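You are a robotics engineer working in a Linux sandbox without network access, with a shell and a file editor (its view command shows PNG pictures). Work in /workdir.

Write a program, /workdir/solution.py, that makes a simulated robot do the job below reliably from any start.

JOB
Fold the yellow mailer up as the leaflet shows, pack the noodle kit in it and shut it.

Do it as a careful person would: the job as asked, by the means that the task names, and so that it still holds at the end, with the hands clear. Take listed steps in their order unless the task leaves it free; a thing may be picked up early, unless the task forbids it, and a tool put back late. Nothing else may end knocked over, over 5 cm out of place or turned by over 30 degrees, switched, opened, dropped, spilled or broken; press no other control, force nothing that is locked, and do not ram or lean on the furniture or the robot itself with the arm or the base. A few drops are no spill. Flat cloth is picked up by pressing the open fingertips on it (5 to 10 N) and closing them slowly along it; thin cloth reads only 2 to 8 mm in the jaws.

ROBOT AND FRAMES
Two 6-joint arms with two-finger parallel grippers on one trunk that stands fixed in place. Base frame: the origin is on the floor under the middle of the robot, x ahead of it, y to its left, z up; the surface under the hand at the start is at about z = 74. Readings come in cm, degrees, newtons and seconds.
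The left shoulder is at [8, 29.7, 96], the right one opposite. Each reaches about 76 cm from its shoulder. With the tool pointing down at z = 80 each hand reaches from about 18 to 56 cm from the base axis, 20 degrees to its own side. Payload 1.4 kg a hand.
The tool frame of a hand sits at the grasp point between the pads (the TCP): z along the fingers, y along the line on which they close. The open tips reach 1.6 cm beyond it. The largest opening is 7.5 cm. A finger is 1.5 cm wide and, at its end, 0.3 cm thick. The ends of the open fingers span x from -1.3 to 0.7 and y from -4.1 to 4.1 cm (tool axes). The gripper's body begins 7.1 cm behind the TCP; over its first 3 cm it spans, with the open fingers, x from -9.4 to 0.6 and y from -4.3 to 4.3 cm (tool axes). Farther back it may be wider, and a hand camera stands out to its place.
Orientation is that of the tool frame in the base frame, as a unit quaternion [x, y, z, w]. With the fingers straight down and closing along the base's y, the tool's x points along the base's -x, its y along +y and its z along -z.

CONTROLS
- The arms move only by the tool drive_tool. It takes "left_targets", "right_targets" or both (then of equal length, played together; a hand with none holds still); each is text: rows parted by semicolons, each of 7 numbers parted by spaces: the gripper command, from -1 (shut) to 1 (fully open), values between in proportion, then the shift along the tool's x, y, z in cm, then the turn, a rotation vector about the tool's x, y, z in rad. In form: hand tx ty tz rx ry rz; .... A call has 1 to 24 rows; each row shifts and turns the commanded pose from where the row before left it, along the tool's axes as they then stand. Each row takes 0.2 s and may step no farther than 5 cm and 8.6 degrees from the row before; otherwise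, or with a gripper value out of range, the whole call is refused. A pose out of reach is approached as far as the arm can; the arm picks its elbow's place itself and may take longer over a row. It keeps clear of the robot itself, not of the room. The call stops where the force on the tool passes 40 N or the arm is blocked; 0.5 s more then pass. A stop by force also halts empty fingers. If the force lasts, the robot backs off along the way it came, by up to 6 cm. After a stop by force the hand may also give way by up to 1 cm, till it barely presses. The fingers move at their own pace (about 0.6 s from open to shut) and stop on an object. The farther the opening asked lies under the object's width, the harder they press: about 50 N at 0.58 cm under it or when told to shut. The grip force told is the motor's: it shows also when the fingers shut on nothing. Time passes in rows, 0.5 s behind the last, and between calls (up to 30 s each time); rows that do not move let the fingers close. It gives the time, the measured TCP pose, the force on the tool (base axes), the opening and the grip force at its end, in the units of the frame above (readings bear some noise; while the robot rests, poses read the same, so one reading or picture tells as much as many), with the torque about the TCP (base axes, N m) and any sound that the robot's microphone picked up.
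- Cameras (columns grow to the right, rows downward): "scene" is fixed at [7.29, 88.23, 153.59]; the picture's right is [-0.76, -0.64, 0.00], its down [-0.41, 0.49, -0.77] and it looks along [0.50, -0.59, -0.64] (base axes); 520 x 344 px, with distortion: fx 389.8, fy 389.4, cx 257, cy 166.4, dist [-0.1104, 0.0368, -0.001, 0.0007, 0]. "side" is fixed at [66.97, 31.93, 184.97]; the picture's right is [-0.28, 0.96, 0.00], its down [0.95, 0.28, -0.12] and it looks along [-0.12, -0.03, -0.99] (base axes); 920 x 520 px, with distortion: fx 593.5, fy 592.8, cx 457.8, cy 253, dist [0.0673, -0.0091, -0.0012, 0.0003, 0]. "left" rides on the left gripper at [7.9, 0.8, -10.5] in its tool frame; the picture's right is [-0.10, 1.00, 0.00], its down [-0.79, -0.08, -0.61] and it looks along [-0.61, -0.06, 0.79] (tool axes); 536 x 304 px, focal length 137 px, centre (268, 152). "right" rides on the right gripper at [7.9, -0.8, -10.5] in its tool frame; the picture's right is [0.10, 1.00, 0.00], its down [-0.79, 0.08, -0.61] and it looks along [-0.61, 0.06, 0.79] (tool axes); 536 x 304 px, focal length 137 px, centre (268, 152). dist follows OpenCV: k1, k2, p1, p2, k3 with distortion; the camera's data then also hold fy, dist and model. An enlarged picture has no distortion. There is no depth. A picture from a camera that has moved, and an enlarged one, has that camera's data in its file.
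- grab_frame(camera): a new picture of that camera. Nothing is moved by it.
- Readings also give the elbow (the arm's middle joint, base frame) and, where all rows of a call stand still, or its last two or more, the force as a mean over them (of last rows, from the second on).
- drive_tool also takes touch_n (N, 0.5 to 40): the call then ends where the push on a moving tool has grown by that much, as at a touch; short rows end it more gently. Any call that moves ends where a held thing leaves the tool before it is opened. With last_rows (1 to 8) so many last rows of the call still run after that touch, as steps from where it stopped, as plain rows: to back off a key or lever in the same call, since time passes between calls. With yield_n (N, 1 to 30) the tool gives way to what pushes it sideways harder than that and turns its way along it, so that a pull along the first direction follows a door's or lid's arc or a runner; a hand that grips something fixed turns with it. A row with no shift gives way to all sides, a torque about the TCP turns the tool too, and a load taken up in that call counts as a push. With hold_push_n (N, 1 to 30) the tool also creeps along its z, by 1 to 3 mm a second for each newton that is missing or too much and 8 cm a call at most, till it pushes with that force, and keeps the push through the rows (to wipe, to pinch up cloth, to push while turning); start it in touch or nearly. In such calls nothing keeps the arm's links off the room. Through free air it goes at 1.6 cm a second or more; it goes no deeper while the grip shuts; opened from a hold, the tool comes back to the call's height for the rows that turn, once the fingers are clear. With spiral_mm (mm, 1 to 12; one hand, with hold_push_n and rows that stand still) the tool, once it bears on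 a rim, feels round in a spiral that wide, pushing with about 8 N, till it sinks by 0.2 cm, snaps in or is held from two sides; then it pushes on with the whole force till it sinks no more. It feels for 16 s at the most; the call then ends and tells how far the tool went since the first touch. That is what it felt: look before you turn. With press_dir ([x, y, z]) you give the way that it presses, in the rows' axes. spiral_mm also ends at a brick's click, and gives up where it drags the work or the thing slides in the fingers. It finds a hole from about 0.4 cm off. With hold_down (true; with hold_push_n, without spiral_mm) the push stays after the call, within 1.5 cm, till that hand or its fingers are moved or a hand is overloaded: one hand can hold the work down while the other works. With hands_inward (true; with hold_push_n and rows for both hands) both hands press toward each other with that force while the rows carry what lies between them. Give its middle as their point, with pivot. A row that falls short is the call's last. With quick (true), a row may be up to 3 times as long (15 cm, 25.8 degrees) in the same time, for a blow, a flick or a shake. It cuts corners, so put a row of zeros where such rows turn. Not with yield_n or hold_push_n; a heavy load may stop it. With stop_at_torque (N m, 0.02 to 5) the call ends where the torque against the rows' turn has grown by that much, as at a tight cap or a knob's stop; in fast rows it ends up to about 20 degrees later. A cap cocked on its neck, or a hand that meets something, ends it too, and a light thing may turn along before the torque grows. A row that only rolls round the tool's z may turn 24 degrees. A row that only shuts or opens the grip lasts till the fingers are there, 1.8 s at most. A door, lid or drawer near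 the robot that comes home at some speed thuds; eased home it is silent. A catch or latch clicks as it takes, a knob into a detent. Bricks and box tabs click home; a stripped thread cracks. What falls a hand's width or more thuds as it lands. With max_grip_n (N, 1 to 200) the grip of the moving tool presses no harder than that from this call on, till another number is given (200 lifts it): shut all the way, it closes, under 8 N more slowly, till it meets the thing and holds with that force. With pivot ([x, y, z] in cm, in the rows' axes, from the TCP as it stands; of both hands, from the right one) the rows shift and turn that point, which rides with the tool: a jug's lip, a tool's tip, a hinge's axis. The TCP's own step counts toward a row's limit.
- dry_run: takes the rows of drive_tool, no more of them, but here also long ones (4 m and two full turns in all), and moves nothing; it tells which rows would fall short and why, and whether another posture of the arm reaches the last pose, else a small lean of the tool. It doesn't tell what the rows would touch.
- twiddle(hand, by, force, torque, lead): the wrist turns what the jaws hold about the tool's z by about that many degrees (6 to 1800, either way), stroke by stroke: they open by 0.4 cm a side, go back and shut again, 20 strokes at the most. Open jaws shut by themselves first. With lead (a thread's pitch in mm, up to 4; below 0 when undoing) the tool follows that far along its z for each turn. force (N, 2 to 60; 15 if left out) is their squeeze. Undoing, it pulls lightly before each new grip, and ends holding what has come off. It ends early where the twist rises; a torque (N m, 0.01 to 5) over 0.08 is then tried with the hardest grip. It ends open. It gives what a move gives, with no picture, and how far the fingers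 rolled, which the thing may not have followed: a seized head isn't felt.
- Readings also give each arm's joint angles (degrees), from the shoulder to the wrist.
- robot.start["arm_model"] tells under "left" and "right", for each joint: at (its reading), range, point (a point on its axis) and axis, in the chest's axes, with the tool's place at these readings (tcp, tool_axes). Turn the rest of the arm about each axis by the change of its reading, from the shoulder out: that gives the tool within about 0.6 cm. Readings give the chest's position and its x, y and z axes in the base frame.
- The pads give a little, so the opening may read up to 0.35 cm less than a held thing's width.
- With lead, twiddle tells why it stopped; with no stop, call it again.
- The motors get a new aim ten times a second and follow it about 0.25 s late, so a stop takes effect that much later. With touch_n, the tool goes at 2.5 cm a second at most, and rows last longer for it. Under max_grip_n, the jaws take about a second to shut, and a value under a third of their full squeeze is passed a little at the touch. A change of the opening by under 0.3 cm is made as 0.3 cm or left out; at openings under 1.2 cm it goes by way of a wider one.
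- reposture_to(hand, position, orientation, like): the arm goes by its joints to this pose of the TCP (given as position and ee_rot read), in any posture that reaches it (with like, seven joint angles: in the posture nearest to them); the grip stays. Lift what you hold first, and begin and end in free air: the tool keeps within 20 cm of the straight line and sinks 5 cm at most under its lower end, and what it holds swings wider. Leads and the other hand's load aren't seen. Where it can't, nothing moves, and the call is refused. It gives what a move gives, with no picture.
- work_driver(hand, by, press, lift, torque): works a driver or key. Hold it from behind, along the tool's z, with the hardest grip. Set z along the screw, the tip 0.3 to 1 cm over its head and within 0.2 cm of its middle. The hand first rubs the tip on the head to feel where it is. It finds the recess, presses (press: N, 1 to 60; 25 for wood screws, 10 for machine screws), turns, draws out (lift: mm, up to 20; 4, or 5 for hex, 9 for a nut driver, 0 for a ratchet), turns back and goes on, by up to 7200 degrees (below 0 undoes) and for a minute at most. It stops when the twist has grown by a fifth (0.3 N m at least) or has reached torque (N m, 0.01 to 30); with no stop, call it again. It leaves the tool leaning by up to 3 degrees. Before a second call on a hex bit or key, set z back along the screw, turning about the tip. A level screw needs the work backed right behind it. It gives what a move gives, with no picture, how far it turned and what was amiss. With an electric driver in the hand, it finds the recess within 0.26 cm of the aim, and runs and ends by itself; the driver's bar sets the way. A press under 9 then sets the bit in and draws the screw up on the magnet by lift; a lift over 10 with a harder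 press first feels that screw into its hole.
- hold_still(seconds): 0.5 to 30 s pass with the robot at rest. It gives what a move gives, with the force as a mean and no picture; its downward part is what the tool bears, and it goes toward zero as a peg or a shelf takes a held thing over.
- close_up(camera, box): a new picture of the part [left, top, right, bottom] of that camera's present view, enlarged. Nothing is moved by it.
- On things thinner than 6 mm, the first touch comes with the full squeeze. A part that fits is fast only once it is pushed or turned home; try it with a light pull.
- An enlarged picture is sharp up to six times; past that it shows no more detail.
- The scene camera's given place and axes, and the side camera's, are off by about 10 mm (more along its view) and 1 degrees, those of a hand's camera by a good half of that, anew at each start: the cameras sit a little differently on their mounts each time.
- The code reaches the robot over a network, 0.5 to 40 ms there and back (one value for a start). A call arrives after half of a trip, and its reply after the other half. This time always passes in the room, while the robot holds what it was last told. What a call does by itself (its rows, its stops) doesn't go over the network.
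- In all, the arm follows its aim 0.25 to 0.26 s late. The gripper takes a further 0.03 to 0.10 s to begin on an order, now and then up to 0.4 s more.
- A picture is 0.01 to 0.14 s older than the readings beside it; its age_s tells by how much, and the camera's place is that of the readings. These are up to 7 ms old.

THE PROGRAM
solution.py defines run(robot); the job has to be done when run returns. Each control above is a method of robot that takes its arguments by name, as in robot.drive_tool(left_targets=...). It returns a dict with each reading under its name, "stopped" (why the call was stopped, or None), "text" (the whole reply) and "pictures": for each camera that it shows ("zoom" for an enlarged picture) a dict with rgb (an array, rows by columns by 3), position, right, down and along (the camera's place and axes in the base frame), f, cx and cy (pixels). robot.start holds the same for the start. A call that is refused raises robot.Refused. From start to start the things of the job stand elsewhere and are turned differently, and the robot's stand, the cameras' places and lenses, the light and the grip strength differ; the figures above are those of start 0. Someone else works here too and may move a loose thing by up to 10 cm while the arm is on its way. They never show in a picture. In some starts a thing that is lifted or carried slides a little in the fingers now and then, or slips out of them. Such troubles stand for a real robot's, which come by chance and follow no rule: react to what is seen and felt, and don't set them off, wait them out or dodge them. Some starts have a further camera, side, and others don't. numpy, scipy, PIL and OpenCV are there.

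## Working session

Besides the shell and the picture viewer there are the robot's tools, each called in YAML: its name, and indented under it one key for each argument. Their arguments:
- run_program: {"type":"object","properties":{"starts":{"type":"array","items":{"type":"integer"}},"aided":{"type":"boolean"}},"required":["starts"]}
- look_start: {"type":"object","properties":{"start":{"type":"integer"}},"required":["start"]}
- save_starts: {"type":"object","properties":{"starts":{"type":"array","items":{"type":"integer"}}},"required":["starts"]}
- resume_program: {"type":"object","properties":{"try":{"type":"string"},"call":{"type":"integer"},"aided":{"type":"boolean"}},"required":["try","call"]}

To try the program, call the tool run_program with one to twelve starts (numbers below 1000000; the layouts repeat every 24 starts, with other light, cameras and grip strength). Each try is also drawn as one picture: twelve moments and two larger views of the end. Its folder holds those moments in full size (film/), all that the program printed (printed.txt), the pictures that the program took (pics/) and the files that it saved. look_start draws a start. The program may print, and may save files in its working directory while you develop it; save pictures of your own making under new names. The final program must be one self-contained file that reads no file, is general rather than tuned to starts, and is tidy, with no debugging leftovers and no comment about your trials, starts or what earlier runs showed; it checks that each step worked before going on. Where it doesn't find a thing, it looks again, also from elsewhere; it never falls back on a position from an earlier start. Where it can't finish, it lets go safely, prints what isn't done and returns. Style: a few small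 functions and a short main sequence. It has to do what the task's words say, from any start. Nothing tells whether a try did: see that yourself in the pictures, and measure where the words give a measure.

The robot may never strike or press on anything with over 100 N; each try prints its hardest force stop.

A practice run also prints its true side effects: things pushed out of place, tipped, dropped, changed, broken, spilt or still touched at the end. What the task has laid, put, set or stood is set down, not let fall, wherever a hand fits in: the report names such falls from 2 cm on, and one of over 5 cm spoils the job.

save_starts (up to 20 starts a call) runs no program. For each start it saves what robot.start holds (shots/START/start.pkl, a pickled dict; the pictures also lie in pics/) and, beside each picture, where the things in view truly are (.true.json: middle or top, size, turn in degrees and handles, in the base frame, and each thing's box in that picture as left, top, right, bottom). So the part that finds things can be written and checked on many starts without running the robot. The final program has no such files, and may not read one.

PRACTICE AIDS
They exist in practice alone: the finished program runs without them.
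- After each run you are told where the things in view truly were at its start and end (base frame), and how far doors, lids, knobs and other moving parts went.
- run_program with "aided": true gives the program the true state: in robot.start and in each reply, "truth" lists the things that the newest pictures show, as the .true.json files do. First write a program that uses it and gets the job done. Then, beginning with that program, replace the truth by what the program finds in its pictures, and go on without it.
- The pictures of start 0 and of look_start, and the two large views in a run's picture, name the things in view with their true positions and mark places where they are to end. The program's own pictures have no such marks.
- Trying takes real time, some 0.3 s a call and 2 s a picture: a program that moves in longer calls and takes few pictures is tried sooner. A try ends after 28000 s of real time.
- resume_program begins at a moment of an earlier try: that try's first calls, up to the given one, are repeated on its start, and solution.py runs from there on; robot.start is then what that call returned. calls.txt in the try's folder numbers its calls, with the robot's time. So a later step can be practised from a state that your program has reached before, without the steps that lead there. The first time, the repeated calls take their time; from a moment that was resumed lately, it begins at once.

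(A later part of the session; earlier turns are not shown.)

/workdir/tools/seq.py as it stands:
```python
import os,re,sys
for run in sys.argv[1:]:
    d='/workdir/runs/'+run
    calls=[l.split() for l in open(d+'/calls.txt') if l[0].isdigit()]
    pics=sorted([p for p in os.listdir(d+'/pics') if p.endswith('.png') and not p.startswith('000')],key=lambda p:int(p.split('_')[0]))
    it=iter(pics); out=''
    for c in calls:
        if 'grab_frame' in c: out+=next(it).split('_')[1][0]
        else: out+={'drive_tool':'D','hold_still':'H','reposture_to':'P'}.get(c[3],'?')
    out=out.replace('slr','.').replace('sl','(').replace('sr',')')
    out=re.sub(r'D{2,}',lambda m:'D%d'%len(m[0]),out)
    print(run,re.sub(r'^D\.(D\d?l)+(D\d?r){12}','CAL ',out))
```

run_program:
  starts: [120,110,121,103,96,72]
  aided: true

```text
start 120: the program ran to its end; ended at 1292 s after 764 calls; force stops 0; side effects: none; picture: runs/171_start120/film.png
truly, at the start (base frame, cm): yellow mailer middle [39.9, 20.8, 74.1], turned -85.0 degrees; noodle kit middle [71.5, -6.4, 75.9], turned 150.0 degrees; yellow mailer inside top [40.2, 20.8, 74.2], turned -85.0 degrees; yellow mailer left outer wall middle [38.7, 34.4, 74.1], turned to 0.0 degrees (shut 90.0, open 0.0); yellow mailer left wall top middle [38.5, 37.7, 74.1], turned to 0.0 degrees (shut 90.0, open 0.0); yellow mailer left front ear middle [29.2, 33.3, 74.1], turned to -0.0 degrees (shut 90.0, open 0.0); yellow mailer left inner wall middle [38.2, 41.0, 74.1], turned to 0.0 degrees (shut 90.0, open 0.0); yellow mailer left back ear middle [48.3, 34.8, 74.1], turned to 0.0 degrees (shut 90.0, open 0.0); yellow mailer front wall middle [30.2, 20.0, 74.1], turned to 0.0 degrees (shut 90.0, open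 0.0); yellow mailer back wall middle [49.5, 21.6, 74.1], turned to -0.0 degrees (shut 90.0, open 0.0); yellow mailer left lid wing middle [58.3, 34.4, 74.1], turned to 0.0 degrees (shut 90.0, open 0.0); yellow mailer right outer wall middle [41.0, 7.1, 74.1], turned to 0.0 degrees (shut 90.0, open 0.0); yellow mailer lid middle [59.1, 22.4, 74.1], turned to 0.0 degrees (shut 90.0, open 0.0); yellow mailer right front ear middle [31.4, 6.7, 74.1], turned to -0.0 degrees (shut 90.0, open 0.0); yellow mailer right back ear middle [50.5, 8.3, 74.1], turned to 0.0 degrees (shut 90.0, open 0.0); yellow mailer right wall top middle [41.2, 3.8, 74.1], turned to 0.0 degrees (shut 90.0, open 0.0)
truly, at the end (base frame, cm): yellow mailer middle [43.8, 0.6, 74.1], turned -90.0 degrees; noodle kit middle [43.4, 0.3, 76.1], turned -91.0 degrees; yellow mailer left wall top middle [43.8, 10.9, 80.3], turned to 87.3 degrees (shut 90.0, open 0.0); yellow mailer right wall top middle [43.9, -9.8, 80.3], turned to 86.7 degrees (shut 90.0, open 0.0); yellow mailer left outer wall middle [43.8, 11.2, 77.2], turned to 89.6 degrees (shut 90.0, open 0.0); yellow mailer left lid wing middle [43.7, 10.3, 77.7], turned to 90.4 degrees (shut 90.0, open 0.0); yellow mailer left inner wall middle [43.8, 10.7, 77.3], turned to 92.0 degrees (shut 90.0, open 0.0); yellow mailer right outer wall middle [43.9, -10.0, 77.2], turned to 89.6 degrees (shut 90.0, open 0.0); yellow mailer right lid wing middle [43.8, -9.2, 77.7], turned to 90.4 degrees (shut 90.0, open 0.0); yellow mailer lid middle [43.9, 0.6, 80.1], turned to 91.4 degrees (shut 90.0, open 0.0); yellow mailer back wall middle [50.4, 0.6, 77.2], turned to 90.5 degrees (shut 90.0, open 0.0); yellow mailer tuck flap middle [37.4, 0.5, 77.1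], turned to 88.2 degrees (shut 90.0, open 0.0); yellow mailer front wall middle [37.2, 0.5, 77.2], turned to 89.4 degrees (shut 90.0, open 0.0)
truly, parts that move: yellow mailer left outer wall turns from 90 (shut) to 0 (open) degrees: 0 at the start, 0 to 90.4 on the way, 89.6 at the end; yellow mailer left wall top turns from 90 (shut) to 0 (open) degrees: 0 at the start, -1.1 to 103.4 on the way, 87.3 at the end; yellow mailer left front ear turns from 90 (shut) to 0 (open) degrees: -0 at the start, -14.7 to 151.9 on the way, 89.6 at the end; yellow mailer left inner wall turns from 90 (shut) to 0 (open) degrees: 0 at the start, -1.2 to 112.7 on the way, 92 at the end; yellow mailer left back ear turns from 90 (shut) to 0 (open) degrees: 0 at the start, -27.7 to 155.4 on the way, 89.6 at the end; yellow mailer front wall turns from 90 (shut) to 0 (open) degrees: 0 at the start, 0 to 145.2 on the way, 89.4 at the end; yellow mailer back wall turns from 90 (shut) to 0 (open) degrees: -0 at the start, -0 to 149.5 on the way, 90.5 at the end; yellow mailer left lid wing turns from 90 (shut) to 0 (open) degrees: 0 at the start, -17.2 to 152.3 on the way, 90.4 at the end
The noodle kit is packed and the mailer is shut.

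start 110: the program ran to its end; ended at 1308 s after 766 calls; force stops 0; side effects: none; picture: runs/171_start110/film.png
truly, at the start (base frame, cm): yellow mailer middle [46.1, 30.4, 74.1], turned -142.0 degrees; noodle kit middle [44.3, -13.4, 75.9], turned -52.0 degrees; yellow mailer inside top [46.4, 30.1, 74.2], turned -142.0 degrees; yellow mailer right front ear middle [29.8, 29.8, 74.1], turned to -0.0 degrees (shut 90.0, open 0.0); yellow mailer front wall middle [40.2, 38.1, 74.1], turned to 0.0 degrees (shut 90.0, open 0.0); yellow mailer right outer wall middle [35.3, 22.0, 74.1], turned to 0.0 degrees (shut 90.0, open 0.0); yellow mailer right wall top middle [32.6, 20.0, 74.1], turned to 0.0 degrees (shut 90.0, open 0.0); yellow mailer right inner wall middle [30.0, 18.0, 74.1], turned to 0.0 degrees (shut 90.0, open 0.0); yellow mailer left front ear middle [50.8, 46.1, 74.1], turned to -0.0 degrees (shut 90.0, open 0.0); yellow mailer right back ear middle [41.4, 14.7, 74.1], turned to 0.0 degrees (shut 90.0, open 0.0); yellow mailer left outer wall middle [57.0, 38.8, 74.1], turned to 0.0 degrees (shut 90.0, open 0.0); yellow mailer back wall middle [52.1, 22.7, 74.1], turned to -0.0 degrees (shut 90.0, open 0.0); yellow mailer left wall top middle [59.6, 40.8, 74.1], turned to 0.0 degrees (shut 90.0, open 0.0); yellow mailer left inner wall middle [62.2, 42.8, 74.1], turned to 0.0 degrees (shut 90.0, open 0.0); yellow mailer left back ear middle [62.5, 31.0, 74.1], turned to 0.0 degrees (shut 90.0, open 0.0); yellow mailer right lid wing middle [48.5, 7.6, 74.1], turned to 0.0 degrees (shut 90.0, open 0.0)
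truly, at the end (base frame, cm): yellow mailer middle [43.3, 0.0, 74.1], turned -89.0 degrees; noodle kit middle [42.7, -0.2, 76.1], turned 93.0 degrees; yellow mailer left wall top middle [43.2, 10.3, 80.3], turned to 87.0 degrees (shut 90.0, open 0.0); yellow mailer right wall top middle [43.4, -10.4, 80.3], turned to 87.8 degrees (shut 90.0, open 0.0); yellow mailer left outer wall middle [43.2, 10.6, 77.2], turned to 89.6 degrees (shut 90.0, open 0.0); yellow mailer left lid wing middle [43.1, 9.8, 77.7], turned to 89.1 degrees (shut 90.0, open 0.0); yellow mailer right outer wall middle [43.4, -10.6, 77.2], turned to 89.6 degrees (shut 90.0, open 0.0); yellow mailer right lid wing middle [43.3, -9.8, 77.7], turned to 90.3 degrees (shut 90.0, open 0.0); yellow mailer right inner wall middle [43.4, -10.1, 77.3], turned to 91.6 degrees (shut 90.0, open 0.0); yellow mailer lid middle [43.4, 0.0, 80.1], turned to 91.5 degrees (shut 90.0, open 0.0); yellow mailer back wall middle [49.9, 0.0, 77.2], turned to 90.4 degrees (shut 90.0, open 0.0); yellow mailer tuck flap middle [36.9, -0.1, 77.1], turned to 88.1 degrees (shut 90.0, open 0.0); yellow mailer front wall middle [36.7, -0.1, 77.2], turned to 89.4 degrees (shut 90.0, open 0.0)
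truly, parts that move: yellow mailer right front ear turns from 90 (shut) to 0 (open) degrees: -0 at the start, -10.2 to 151.8 on the way, 89.6 at the end; yellow mailer front wall turns from 90 (shut) to 0 (open) degrees: 0 at the start, 0 to 143 on the way, 89.4 at the end; yellow mailer right outer wall turns from 90 (shut) to 0 (open) degrees: 0 at the start, 0 to 90.4 on the way, 89.6 at the end; yellow mailer right wall top turns from 90 (shut) to 0 (open) degrees: 0 at the start, -0.1 to 103 on the way, 87.8 at the end; yellow mailer right inner wall turns from 90 (shut) to 0 (open) degrees: 0 at the start, -0.1 to 104.4 on the way, 91.6 at the end; yellow mailer left front ear turns from 90 (shut) to 0 (open) degrees: -0 at the start, -10.2 to 151 on the way, 89.6 at the end; yellow mailer right back ear turns from 90 (shut) to 0 (open) degrees: 0 at the start, -25.1 to 153.2 on the way, 89.6 at the end; yellow mailer left outer wall turns from 90 (shut) to 0 (open) degrees: 0 at the start, 0 to 90.4 on the way, 89.6 at the end
The noodle kit is packed and the mailer is shut.

start 121: the program ran to its end; ended at 1249 s after 717 calls; force stops 0; side effects: none; picture: runs/171_start121/film.png
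truly, at the start (base frame, cm): yellow mailer middle [51.2, 14.7, 74.1], turned 30.0 degrees; noodle kit middle [54.0, -11.8, 75.9], turned -44.0 degrees; yellow mailer inside top [51.0, 15.1, 74.2], turned 30.0 degrees; yellow mailer left lid wing middle [31.0, 25.6, 74.1], turned to 0.0 degrees (shut 90.0, open 0.0); yellow mailer left back ear middle [35.0, 16.4, 74.1], turned to 0.0 degrees (shut 90.0, open 0.0); yellow mailer lid middle [41.6, 31.4, 74.1], turned to 0.0 degrees (shut 90.0, open 0.0); yellow mailer back wall middle [46.4, 23.1, 74.1], turned to -0.0 degrees (shut 90.0, open 0.0); yellow mailer left outer wall middle [39.4, 7.9, 74.1], turned to -0.0 degrees (shut 90.0, open 0.0); yellow mailer left wall top middle [36.5, 6.2, 74.1], turned to 0.0 degrees (shut 90.0, open 0.0); yellow mailer tuck flap middle [37.0, 39.5, 74.1], turned to 0.0 degrees (shut 90.0, open 0.0); yellow mailer left inner wall middle [33.7, 4.6, 74.1], turned to -0.0 degrees (shut 90.0, open 0.0); yellow mailer right lid wing middle [52.0, 37.7, 74.1], turned to 0.0 degrees (shut 90.0, open 0.0); yellow mailer left front ear middle [44.5, -0.2, 74.1], turned to -0.0 degrees (shut 90.0, open 0.0); yellow mailer right back ear middle [58.0, 29.7, 74.1], turned to 0.0 degrees (shut 90.0, open 0.0); yellow mailer front wall middle [56.1, 6.4, 74.1], turned to 0.0 degrees (shut 90.0, open 0.0); yellow mailer right outer wall middle [63.1, 21.6, 74.1], turned to 0.0 degrees (shut 90.0, open 0.0)
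truly, at the end (base frame, cm): yellow mailer middle [42.7, 0.4, 74.1], turned -90.0 degrees; noodle kit middle [42.1, 0.4, 76.1], turned 92.0 degrees; yellow mailer left wall top middle [42.7, 10.8, 80.3], turned to 87.1 degrees (shut 90.0, open 0.0); yellow mailer right wall top middle [42.8, -9.9, 80.3], turned to 87.2 degrees (shut 90.0, open 0.0); yellow mailer left outer wall middle [42.7, 11.0, 77.2], turned to 89.6 degrees (shut 90.0, open 0.0); yellow mailer left lid wing middle [42.6, 10.1, 77.7], turned to 91.4 degrees (shut 90.0, open 0.0); yellow mailer left inner wall middle [42.7, 10.5, 77.3], turned to 92.3 degrees (shut 90.0, open 0.0); yellow mailer right outer wall middle [42.8, -10.2, 77.2], turned to 89.6 degrees (shut 90.0, open 0.0); yellow mailer right lid wing middle [42.7, -9.3, 77.7], turned to 90.8 degrees (shut 90.0, open 0.0); yellow mailer lid middle [42.8, 0.4, 80.1], turned to 91.5 degrees (shut 90.0, open 0.0); yellow mailer tuck flap middle [36.3, 0.4, 77.1], turned to 88.1 degrees (shut 90.0, open 0.0); yellow mailer front wall middle [36.1, 0.4, 77.2], turned to 89.4 degrees (shut 90.0, open 0.0)
truly, parts that move: yellow mailer left lid wing turns from 90 (shut) to 0 (open) degrees: 0 at the start, -16.8 to 154 on the way, 91.4 at the end; yellow mailer left back ear turns from 90 (shut) to 0 (open) degrees: 0 at the start, -27.7 to 155.2 on the way, 89.6 at the end; yellow mailer lid turns from 90 (shut) to 0 (open) degrees: 0 at the start, -8.4 to 91.5 on the way, 91.5 at the end; yellow mailer back wall turns from 90 (shut) to 0 (open) degrees: -0 at the start, -0 to 149.6 on the way, 91.2 at the end; yellow mailer left outer wall turns from 90 (shut) to 0 (open) degrees: -0 at the start, -0.3 to 90.4 on the way, 89.6 at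 the end; yellow mailer left wall top turns from 90 (shut) to 0 (open) degrees: 0 at the start, 0 to 103.7 on the way, 87.1 at the end; yellow mailer tuck flap turns from 90 (shut) to 0 (open) degrees: 0 at the start, -1.2 to 124.3 on the way, 88.1 at the end; yellow mailer left inner wall turns from 90 (shut) to 0 (open) degrees: -0 at the start, -0 to 107.4 on the way, 92.3 at the end
The noodle kit is packed and the mailer is shut.

start 103: the program ran to its end; ended at 1341 s after 779 calls; force stops 0; side effects: none; picture: runs/171_start103/film.png
truly, at the start (base frame, cm): yellow mailer middle [45.9, 27.1, 74.1], turned -62.0 degrees; noodle kit middle [55.8, -16.2, 75.9], turned -62.0 degrees; yellow mailer inside top [46.2, 27.2, 74.2], turned -62.0 degrees; yellow mailer front wall middle [37.3, 22.5, 74.1], turned to 0.0 degrees (shut 90.0, open 0.0); yellow mailer left front ear middle [31.1, 34.3, 74.1], turned to -0.0 degrees (shut 90.0, open 0.0); yellow mailer left outer wall middle [39.4, 39.1, 74.1], turned to 0.0 degrees (shut 90.0, open 0.0); yellow mailer right front ear middle [43.7, 10.8, 74.1], turned to -0.0 degrees (shut 90.0, open 0.0); yellow mailer left wall top middle [37.8, 42.1, 74.1], turned to 0.0 degrees (shut 90.0, open 0.0); yellow mailer left inner wall middle [36.2, 45.0, 74.1], turned to 0.0 degrees (shut 90.0, open 0.0); yellow mailer right outer wall middle [52.3, 15.0, 74.1], turned to 0.0 degrees (shut 90.0, open 0.0); yellow mailer back wall middle [54.4, 31.7, 74.1], turned to -0.0 degrees (shut 90.0, open 0.0); yellow mailer left back ear middle [48.0, 43.3, 74.1], turned to 0.0 degrees (shut 90.0, open 0.0); yellow mailer right wall top middle [53.9, 12.1, 74.1], turned to 0.0 degrees (shut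 90.0, open 0.0); yellow mailer right inner wall middle [55.5, 9.2, 74.1], turned to 0.0 degrees (shut 90.0, open 0.0); yellow mailer right back ear middle [60.6, 19.9, 74.1], turned to 0.0 degrees (shut 90.0, open 0.0); yellow mailer lid middle [62.8, 36.2, 74.1], turned to 0.0 degrees (shut 90.0, open 0.0)
truly, at the end (base frame, cm): yellow mailer middle [43.6, 0.6, 74.1], turned -90.0 degrees; noodle kit middle [43.1, 0.6, 76.1], turned 90.0 degrees; yellow mailer inside top [44.0, 0.6, 74.2], turned -90.0 degrees; yellow mailer left wall top middle [43.7, 11.0, 80.3], turned to 87.3 degrees (shut 90.0, open 0.0); yellow mailer right wall top middle [43.6, -9.8, 80.3], turned to 87.9 degrees (shut 90.0, open 0.0); yellow mailer left outer wall middle [43.7, 11.2, 77.2], turned to 89.6 degrees (shut 90.0, open 0.0); yellow mailer left lid wing middle [43.6, 10.3, 77.7], turned to 91.2 degrees (shut 90.0, open 0.0); yellow mailer right outer wall middle [43.6, -10.0, 77.2], turned to 89.6 degrees (shut 90.0, open 0.0); yellow mailer right lid wing middle [43.5, -9.1, 77.7], turned to 91.3 degrees (shut 90.0, open 0.0); yellow mailer right inner wall middle [43.6, -9.5, 77.3], turned to 91.4 degrees (shut 90.0, open 0.0); yellow mailer lid middle [43.7, 0.6, 80.1], turned to 91.5 degrees (shut 90.0, open 0.0); yellow mailer tuck flap middle [37.3, 0.6, 77.1], turned to 88.1 degrees (shut 90.0, open 0.0); yellow mailer front wall middle [37.0, 0.6, 77.2], turned to 89.4 degrees (shut 90.0, open 0.0)
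truly, parts that move: yellow mailer front wall turns from 90 (shut) to 0 (open) degrees: 0 at the start, 0 to 141.9 on the way, 89.4 at the end; yellow mailer left front ear turns from 90 (shut) to 0 (open) degrees: -0 at the start, -8.1 to 152.3 on the way, 89.6 at the end; yellow mailer left outer wall turns from 90 (shut) to 0 (open) degrees: 0 at the start, 0 to 90.4 on the way, 89.6 at the end; yellow mailer right front ear turns from 90 (shut) to 0 (open) degrees: -0 at the start, -8.1 to 151.1 on the way, 89.6 at the end; yellow mailer left wall top turns from 90 (shut) to 0 (open) degrees: 0 at the start, 0 to 103.4 on the way, 87.3 at the end; yellow mailer left inner wall turns from 90 (shut) to 0 (open) degrees: 0 at the start, 0 to 108 on the way, 92.1 at the end; yellow mailer right outer wall turns from 90 (shut) to 0 (open) degrees: 0 at the start, -0.1 to 90.4 on the way, 89.6 at the end; yellow mailer back wall turns from 90 (shut) to 0 (open) degrees: -0 at the start, -0 to 146.7 on the way, 86.9 at the end
The noodle kit is packed and the mailer is shut.

start 96: the program ran to its end; ended at 1515 s after 880 calls; force stops 0; side effects: none; picture: runs/171_start96/film.png
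truly, at the start (base frame, cm): yellow mailer middle [39.9, 20.8, 74.1], turned -85.0 degrees; noodle kit middle [71.5, -6.4, 75.9], turned 150.0 degrees; yellow mailer inside top [40.2, 20.8, 74.2], turned -85.0 degrees; yellow mailer left outer wall middle [38.7, 34.4, 74.1], turned to 0.0 degrees (shut 90.0, open 0.0); yellow mailer left front ear middle [29.2, 33.3, 74.1], turned to -0.0 degrees (shut 90.0, open 0.0); yellow mailer left wall top middle [38.5, 37.7, 74.1], turned to 0.0 degrees (shut 90.0, open 0.0); yellow mailer right front ear middle [31.4, 6.7, 74.1], turned to -0.0 degrees (shut 90.0, open 0.0); yellow mailer left inner wall middle [38.2, 41.0, 74.1], turned to 0.0 degrees (shut 90.0, open 0.0); yellow mailer front wall middle [30.2, 20.0, 74.1], turned to 0.0 degrees (shut 90.0, open 0.0); yellow mailer left back ear middle [48.3, 34.8, 74.1], turned to 0.0 degrees (shut 90.0, open 0.0); yellow mailer right inner wall middle [41.5, 0.5, 74.1], turned to 0.0 degrees (shut 90.0, open 0.0); yellow mailer right wall top middle [41.2, 3.8, 74.1], turned to 0.0 degrees (shut 90.0, open 0.0); yellow mailer back wall middle [49.5, 21.6, 74.1], turned to -0.0 degrees (shut 90.0, open 0.0); yellow mailer right outer wall middle [41.0, 7.1, 74.1], turned to 0.0 degrees (shut 90.0, open 0.0); yellow mailer left lid wing middle [58.3, 34.4, 74.1], turned to 0.0 degrees (shut 90.0, open 0.0); yellow mailer lid middle [59.1, 22.4, 74.1], turned to 0.0 degrees (shut 90.0, open 0.0)
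truly, at the end (base frame, cm): yellow mailer middle [42.0, 0.4, 74.1], turned -92.0 degrees; noodle kit middle [41.7, 0.3, 76.1], turned -91.0 degrees; yellow mailer left wall top middle [42.4, 10.8, 80.3], turned to 87.3 degrees (shut 90.0, open 0.0); yellow mailer right wall top middle [41.6, -9.9, 80.3], turned to 86.9 degrees (shut 90.0, open 0.0); yellow mailer left outer wall middle [42.4, 11.0, 77.2], turned to 89.6 degrees (shut 90.0, open 0.0); yellow mailer left lid wing middle [42.2, 10.1, 77.7], turned to 91.9 degrees (shut 90.0, open 0.0); yellow mailer left inner wall middle [42.4, 10.5, 77.3], turned to 92.0 degrees (shut 90.0, open 0.0); yellow mailer right outer wall middle [41.6, -10.2, 77.2], turned to 89.6 degrees (shut 90.0, open 0.0); yellow mailer right lid wing middle [41.5, -9.3, 77.7], turned to 91.0 degrees (shut 90.0, open 0.0); yellow mailer right inner wall middle [41.6, -9.7, 77.3], turned to 92.4 degrees (shut 90.0, open 0.0); yellow mailer lid middle [42.0, 0.4, 80.1], turned to 91.4 degrees (shut 90.0, open 0.0); yellow mailer back wall middle [48.5, 0.2, 77.2], turned to 90.5 degrees (shut 90.0, open 0.0); yellow mailer tuck flap middle [35.6, 0.7, 77.1], turned to 88.2 degrees (shut 90.0, open 0.0); yellow mailer front wall middle [35.3, 0.7, 77.2], turned to 89.4 degrees (shut 90.0, open 0.0)
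truly, parts that move: yellow mailer left outer wall turns from 90 (shut) to 0 (open) degrees: 0 at the start, 0 to 90.4 on the way, 89.6 at the end; yellow mailer left front ear turns from 90 (shut) to 0 (open) degrees: -0 at the start, -12.4 to 150.2 on the way, 89.6 at the end; yellow mailer left wall top turns from 90 (shut) to 0 (open) degrees: 0 at the start, -0.2 to 103.3 on the way, 87.3 at the end; yellow mailer right front ear turns from 90 (shut) to 0 (open) degrees: -0 at the start, -12.4 to 152.1 on the way, 89.6 at the end; yellow mailer left inner wall turns from 90 (shut) to 0 (open) degrees: 0 at the start, -0.3 to 111.9 on the way, 92 at the end; yellow mailer front wall turns from 90 (shut) to 0 (open) degrees: 0 at the start, 0 to 144.1 on the way, 89.4 at the end; yellow mailer left back ear turns from 90 (shut) to 0 (open) degrees: 0 at the start, -22.9 to 155.9 on the way, 89.6 at the end; yellow mailer right inner wall turns from 90 (shut) to 0 (open) degrees: 0 at the start, -0.1 to 113 on the way, 92.4 at the end
The noodle kit is packed and the mailer is shut.

start 72: the program ran to its end; ended at 1291 s after 758 calls; force stops 0; side effects: none; picture: runs/171_start72/film.png
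truly, at the start (base frame, cm): yellow mailer middle [39.9, 20.8, 74.1], turned -85.0 degrees; noodle kit middle [71.5, -6.4, 75.9], turned 150.0 degrees; yellow mailer inside top [40.2, 20.8, 74.2], turned -85.0 degrees; yellow mailer front wall middle [30.2, 20.0, 74.1], turned to 0.0 degrees (shut 90.0, open 0.0); yellow mailer left front ear middle [29.2, 33.3, 74.1], turned to -0.0 degrees (shut 90.0, open 0.0); yellow mailer left outer wall middle [38.7, 34.4, 74.1], turned to 0.0 degrees (shut 90.0, open 0.0); yellow mailer left wall top middle [38.5, 37.7, 74.1], turned to 0.0 degrees (shut 90.0, open 0.0); yellow mailer left inner wall middle [38.2, 41.0, 74.1], turned to 0.0 degrees (shut 90.0, open 0.0); yellow mailer right front ear middle [31.4, 6.7, 74.1], turned to -0.0 degrees (shut 90.0, open 0.0); yellow mailer back wall middle [49.5, 21.6, 74.1], turned to -0.0 degrees (shut 90.0, open 0.0); yellow mailer left back ear middle [48.3, 34.8, 74.1], turned to 0.0 degrees (shut 90.0, open 0.0); yellow mailer right outer wall middle [41.0, 7.1, 74.1], turned to 0.0 degrees (shut 90.0, open 0.0); yellow mailer right wall top middle [41.2, 3.8, 74.1], turned to 0.0 degrees (shut 90.0, open 0.0); yellow mailer right back ear middle [50.5, 8.3, 74.1], turned to 0.0 degrees (shut 90.0, open 0.0); yellow mailer right inner wall middle [41.5, 0.5, 74.1], turned to 0.0 degrees (shut 90.0, open 0.0); yellow mailer lid middle [59.1, 22.4, 74.1], turned to 0.0 degrees (shut 90.0, open 0.0)
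truly, at the end (base frame, cm): yellow mailer middle [42.4, 0.1, 74.1], turned -91.0 degrees; noodle kit middle [42.2, -0.5, 76.1], turned -91.0 degrees; yellow mailer inside top [42.8, 0.0, 74.2], turned -91.0 degrees; yellow mailer left wall top middle [42.6, 10.4, 80.3], turned to 87.8 degrees (shut 90.0, open 0.0); yellow mailer right wall top middle [42.2, -10.3, 80.3], turned to 87.2 degrees (shut 90.0, open 0.0); yellow mailer left outer wall middle [42.6, 10.7, 77.2], turned to 89.6 degrees (shut 90.0, open 0.0); yellow mailer left lid wing middle [42.5, 9.8, 77.7], turned to 90.7 degrees (shut 90.0, open 0.0); yellow mailer right outer wall middle [42.2, -10.5, 77.2], turned to 89.6 degrees (shut 90.0, open 0.0); yellow mailer right lid wing middle [42.1, -9.7, 77.7], turned to 89.4 degrees (shut 90.0, open 0.0); yellow mailer right inner wall middle [42.2, -10.0, 77.3], turned to 92.1 degrees (shut 90.0, open 0.0); yellow mailer lid middle [42.5, 0.1, 80.1], turned to 91.2 degrees (shut 90.0, open 0.0); yellow mailer back wall middle [49.0, -0.1, 77.2], turned to 90.6 degrees (shut 90.0, open 0.0); yellow mailer tuck flap middle [36.0, 0.2, 77.1], turned to 88.3 degrees (shut 90.0, open 0.0); yellow mailer front wall middle [35.8, 0.2, 77.2], turned to 89.4 degrees (shut 90.0, open 0.0)
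truly, parts that move: yellow mailer front wall turns from 90 (shut) to 0 (open) degrees: 0 at the start, 0 to 144.1 on the way, 89.4 at the end; yellow mailer left front ear turns from 90 (shut) to 0 (open) degrees: -0 at the start, -12.4 to 150.3 on the way, 89.6 at the end; yellow mailer left outer wall turns from 90 (shut) to 0 (open) degrees: 0 at the start, 0 to 90.4 on the way, 89.6 at the end; yellow mailer left wall top turns from 90 (shut) to 0 (open) degrees: 0 at the start, -1 to 103.4 on the way, 87.8 at the end; yellow mailer left inner wall turns from 90 (shut) to 0 (open) degrees: 0 at the start, -1.1 to 111.9 on the way, 91.5 at the end; yellow mailer right front ear turns from 90 (shut) to 0 (open) degrees: -0 at the start, -12.4 to 152.6 on the way, 89.6 at the end; yellow mailer back wall turns from 90 (shut) to 0 (open) degrees: -0 at the start, -0 to 146.6 on the way, 90.6 at the end; yellow mailer left back ear turns from 90 (shut) to 0 (open) degrees: 0 at the start, -20.3 to 155.1 on the way, 89.6 at the end
The noodle kit is packed and the mailer is shut.
```

```bash
cd /workdir && for d in runs/171_*; do echo "== $d"; grep -E "^calibrated|trouble|TROUBLE|Traceback|  !#|afresh|drag to|CAUGHT" $d/log.txt | cut -c1-220 | head -30; done; python3 tools/seq.py 171 | cut -c1-900
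```

```text
== runs/171_start103
calibrated 0.97 [ 0.1 -0.4  0.3  2.2  0.5 -1.4 -0.1  0.1  0.   0.1 -0.3 -0.6] [ 0.1  0.1  0.2 -0.1 -0.3 -0.2 -0.  -0.1 -0.   0.  -0.3 -0.2]
  trouble in the noodle kit is in the way there was nothing to touch under the hand
drag to [41.  1.] -62
drag to [41.  1.] -65
drag to [41.  1.] -19
drag to [41.  1.] 5
drag to [41.  1.] 5
  !#534  heard: click, click
  !#589  heard: click, click
  afresh left [-0.73 -0.08 -0.28]
  afresh right [-0.36 -0.17 -0.59]
== runs/171_start110
calibrated 0.94 [ 0.6 -0.1  0.2 -0.9  1.3  0.4  0.1  0.2  0.1  0.2 -0.2 -1.6] [ 0.   0.4  0.5  3.  -0.2 -0.2 -0.1 -0.2 -0.  -0.1 -0.4  0.4]
drag to [41.   22.25] -142
drag to [41.  1.] -97
drag to [41.  1.] -65
drag to [41.  1.] -34
drag to [41.  1.] -10
drag to [41.  1.] 5
  !#519  heard: click, click
  !#576  heard: click, click
  afresh right [0.37 0.58 0.22]
  !#639 stopped in row 2 (right hand): the force on the tool changed by as much as was asked; the commanded pose now lies on the row's line, as far along as the tool got
  !#698  left hand out of reach, approached as far as the arm can: row 5 (row 5: joint 4 at its end (1 is at the shoulder); short by 0.9 cm and 0.0 degrees)
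== runs/171_start120
calibrated 0.98 [ 0.5 -0.   0.2 -0.3  1.4  1.8 -0.   0.2 -0.   0.2  0.5 -0.3] [-0.5  0.5  0.1 -5.2 -0.3 -0.6  0.  -0.2 -0.1  0.6  0.5  0.6]
drag to [41.  1.] -85
drag to [41.  1.] -38
drag to [41.  1.] -9
drag to [41.  1.] 5
  !#298  the right forearm leant on something, up to 4 N
  !#526  heard: click, click
  afresh left [ 0.09 -0.43  0.45]
  !#584  heard: click, click
  !#629 stopped in row 5 (right hand): the force on the tool changed by as much as was asked; the commanded pose now lies on the row's line, as far along as the tool got
== runs/171_start121
calibrated 0.94 [-0.3 -0.4  0.7 -1.2 -1.9  2.6 -0.1  0.2  0.  -0.4 -0.1 -0.3] [-0.3  0.3  0.5  2.9 -0.7 -0.8  0.1 -0.2 -0.1 -0.7  0.3 -0.1]
  trouble in the noodle kit is in the way there was nothing to touch under the hand
drag to [41.05  1.  ] 30
drag to [41.  1.] -1
  !#483  heard: click, click
  !#528  right hand out of reach, approached as far as the arm can: row 4 (row 4: the arm would meet the other arm; short by 0.1 cm and 3.0 degrees)
  !#539  heard: click, click
== runs/171_start72
calibrated 0.98 [ 0.7  0.   0.2 -0.2  1.4  1.8 -0.   0.2 -0.1 -0.1  0.4  1.3] [-0.3  0.3  0.  -5.1 -0.4 -0.1  0.  -0.2 -0.1 -0.5  0.   0.6]
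drag to [41.  1.] -85
drag to [41.  1.] -39
drag to [41.  1.] -10
drag to [41.  1.] 5
  !#522  heard: click, click
  !#579  heard: click, click
  afresh right [ 0.01  0.53 -0.32]
== runs/171_start96
calibrated 0.97 [ 0.5 -0.1  0.2 -0.2  1.3  2.3 -0.   0.2 -0.  -0.1  0.2 -0.5] [-0.5  0.4  0.1 -5.2 -0.4  0.1  0.  -0.2 -0.1  0.2  0.6 -0.1]
  trouble in the noodle kit is in the way there was nothing to touch under the hand
  trouble in the noodle kit is in the way there was nothing to touch under the hand
  afresh right [ 0.48  0.17 -0.55]
drag to [41.  1.] -85
drag to [41.  1.] -39
drag to [41.  1.] -10
drag to [41.  1.] 5
  !#415  the right forearm leant on something, up to 6 N
  !#644  heard: click, click
  afresh left [ 0.08 -0.54  0.68]
  !#702  heard: click, clickTraceback (most recent call last):
  File "/workdir/tools/seq.py", line 4, in <module>
    calls=[l.split() for l in open(d+'/calls.txt') if l[0].isdigit()]
                              ~~~~^^^^^^^^^^^^^^^^
FileNotFoundError: [Errno 2] No such file or directory: '/workdir/runs/171/calls.txt'
```

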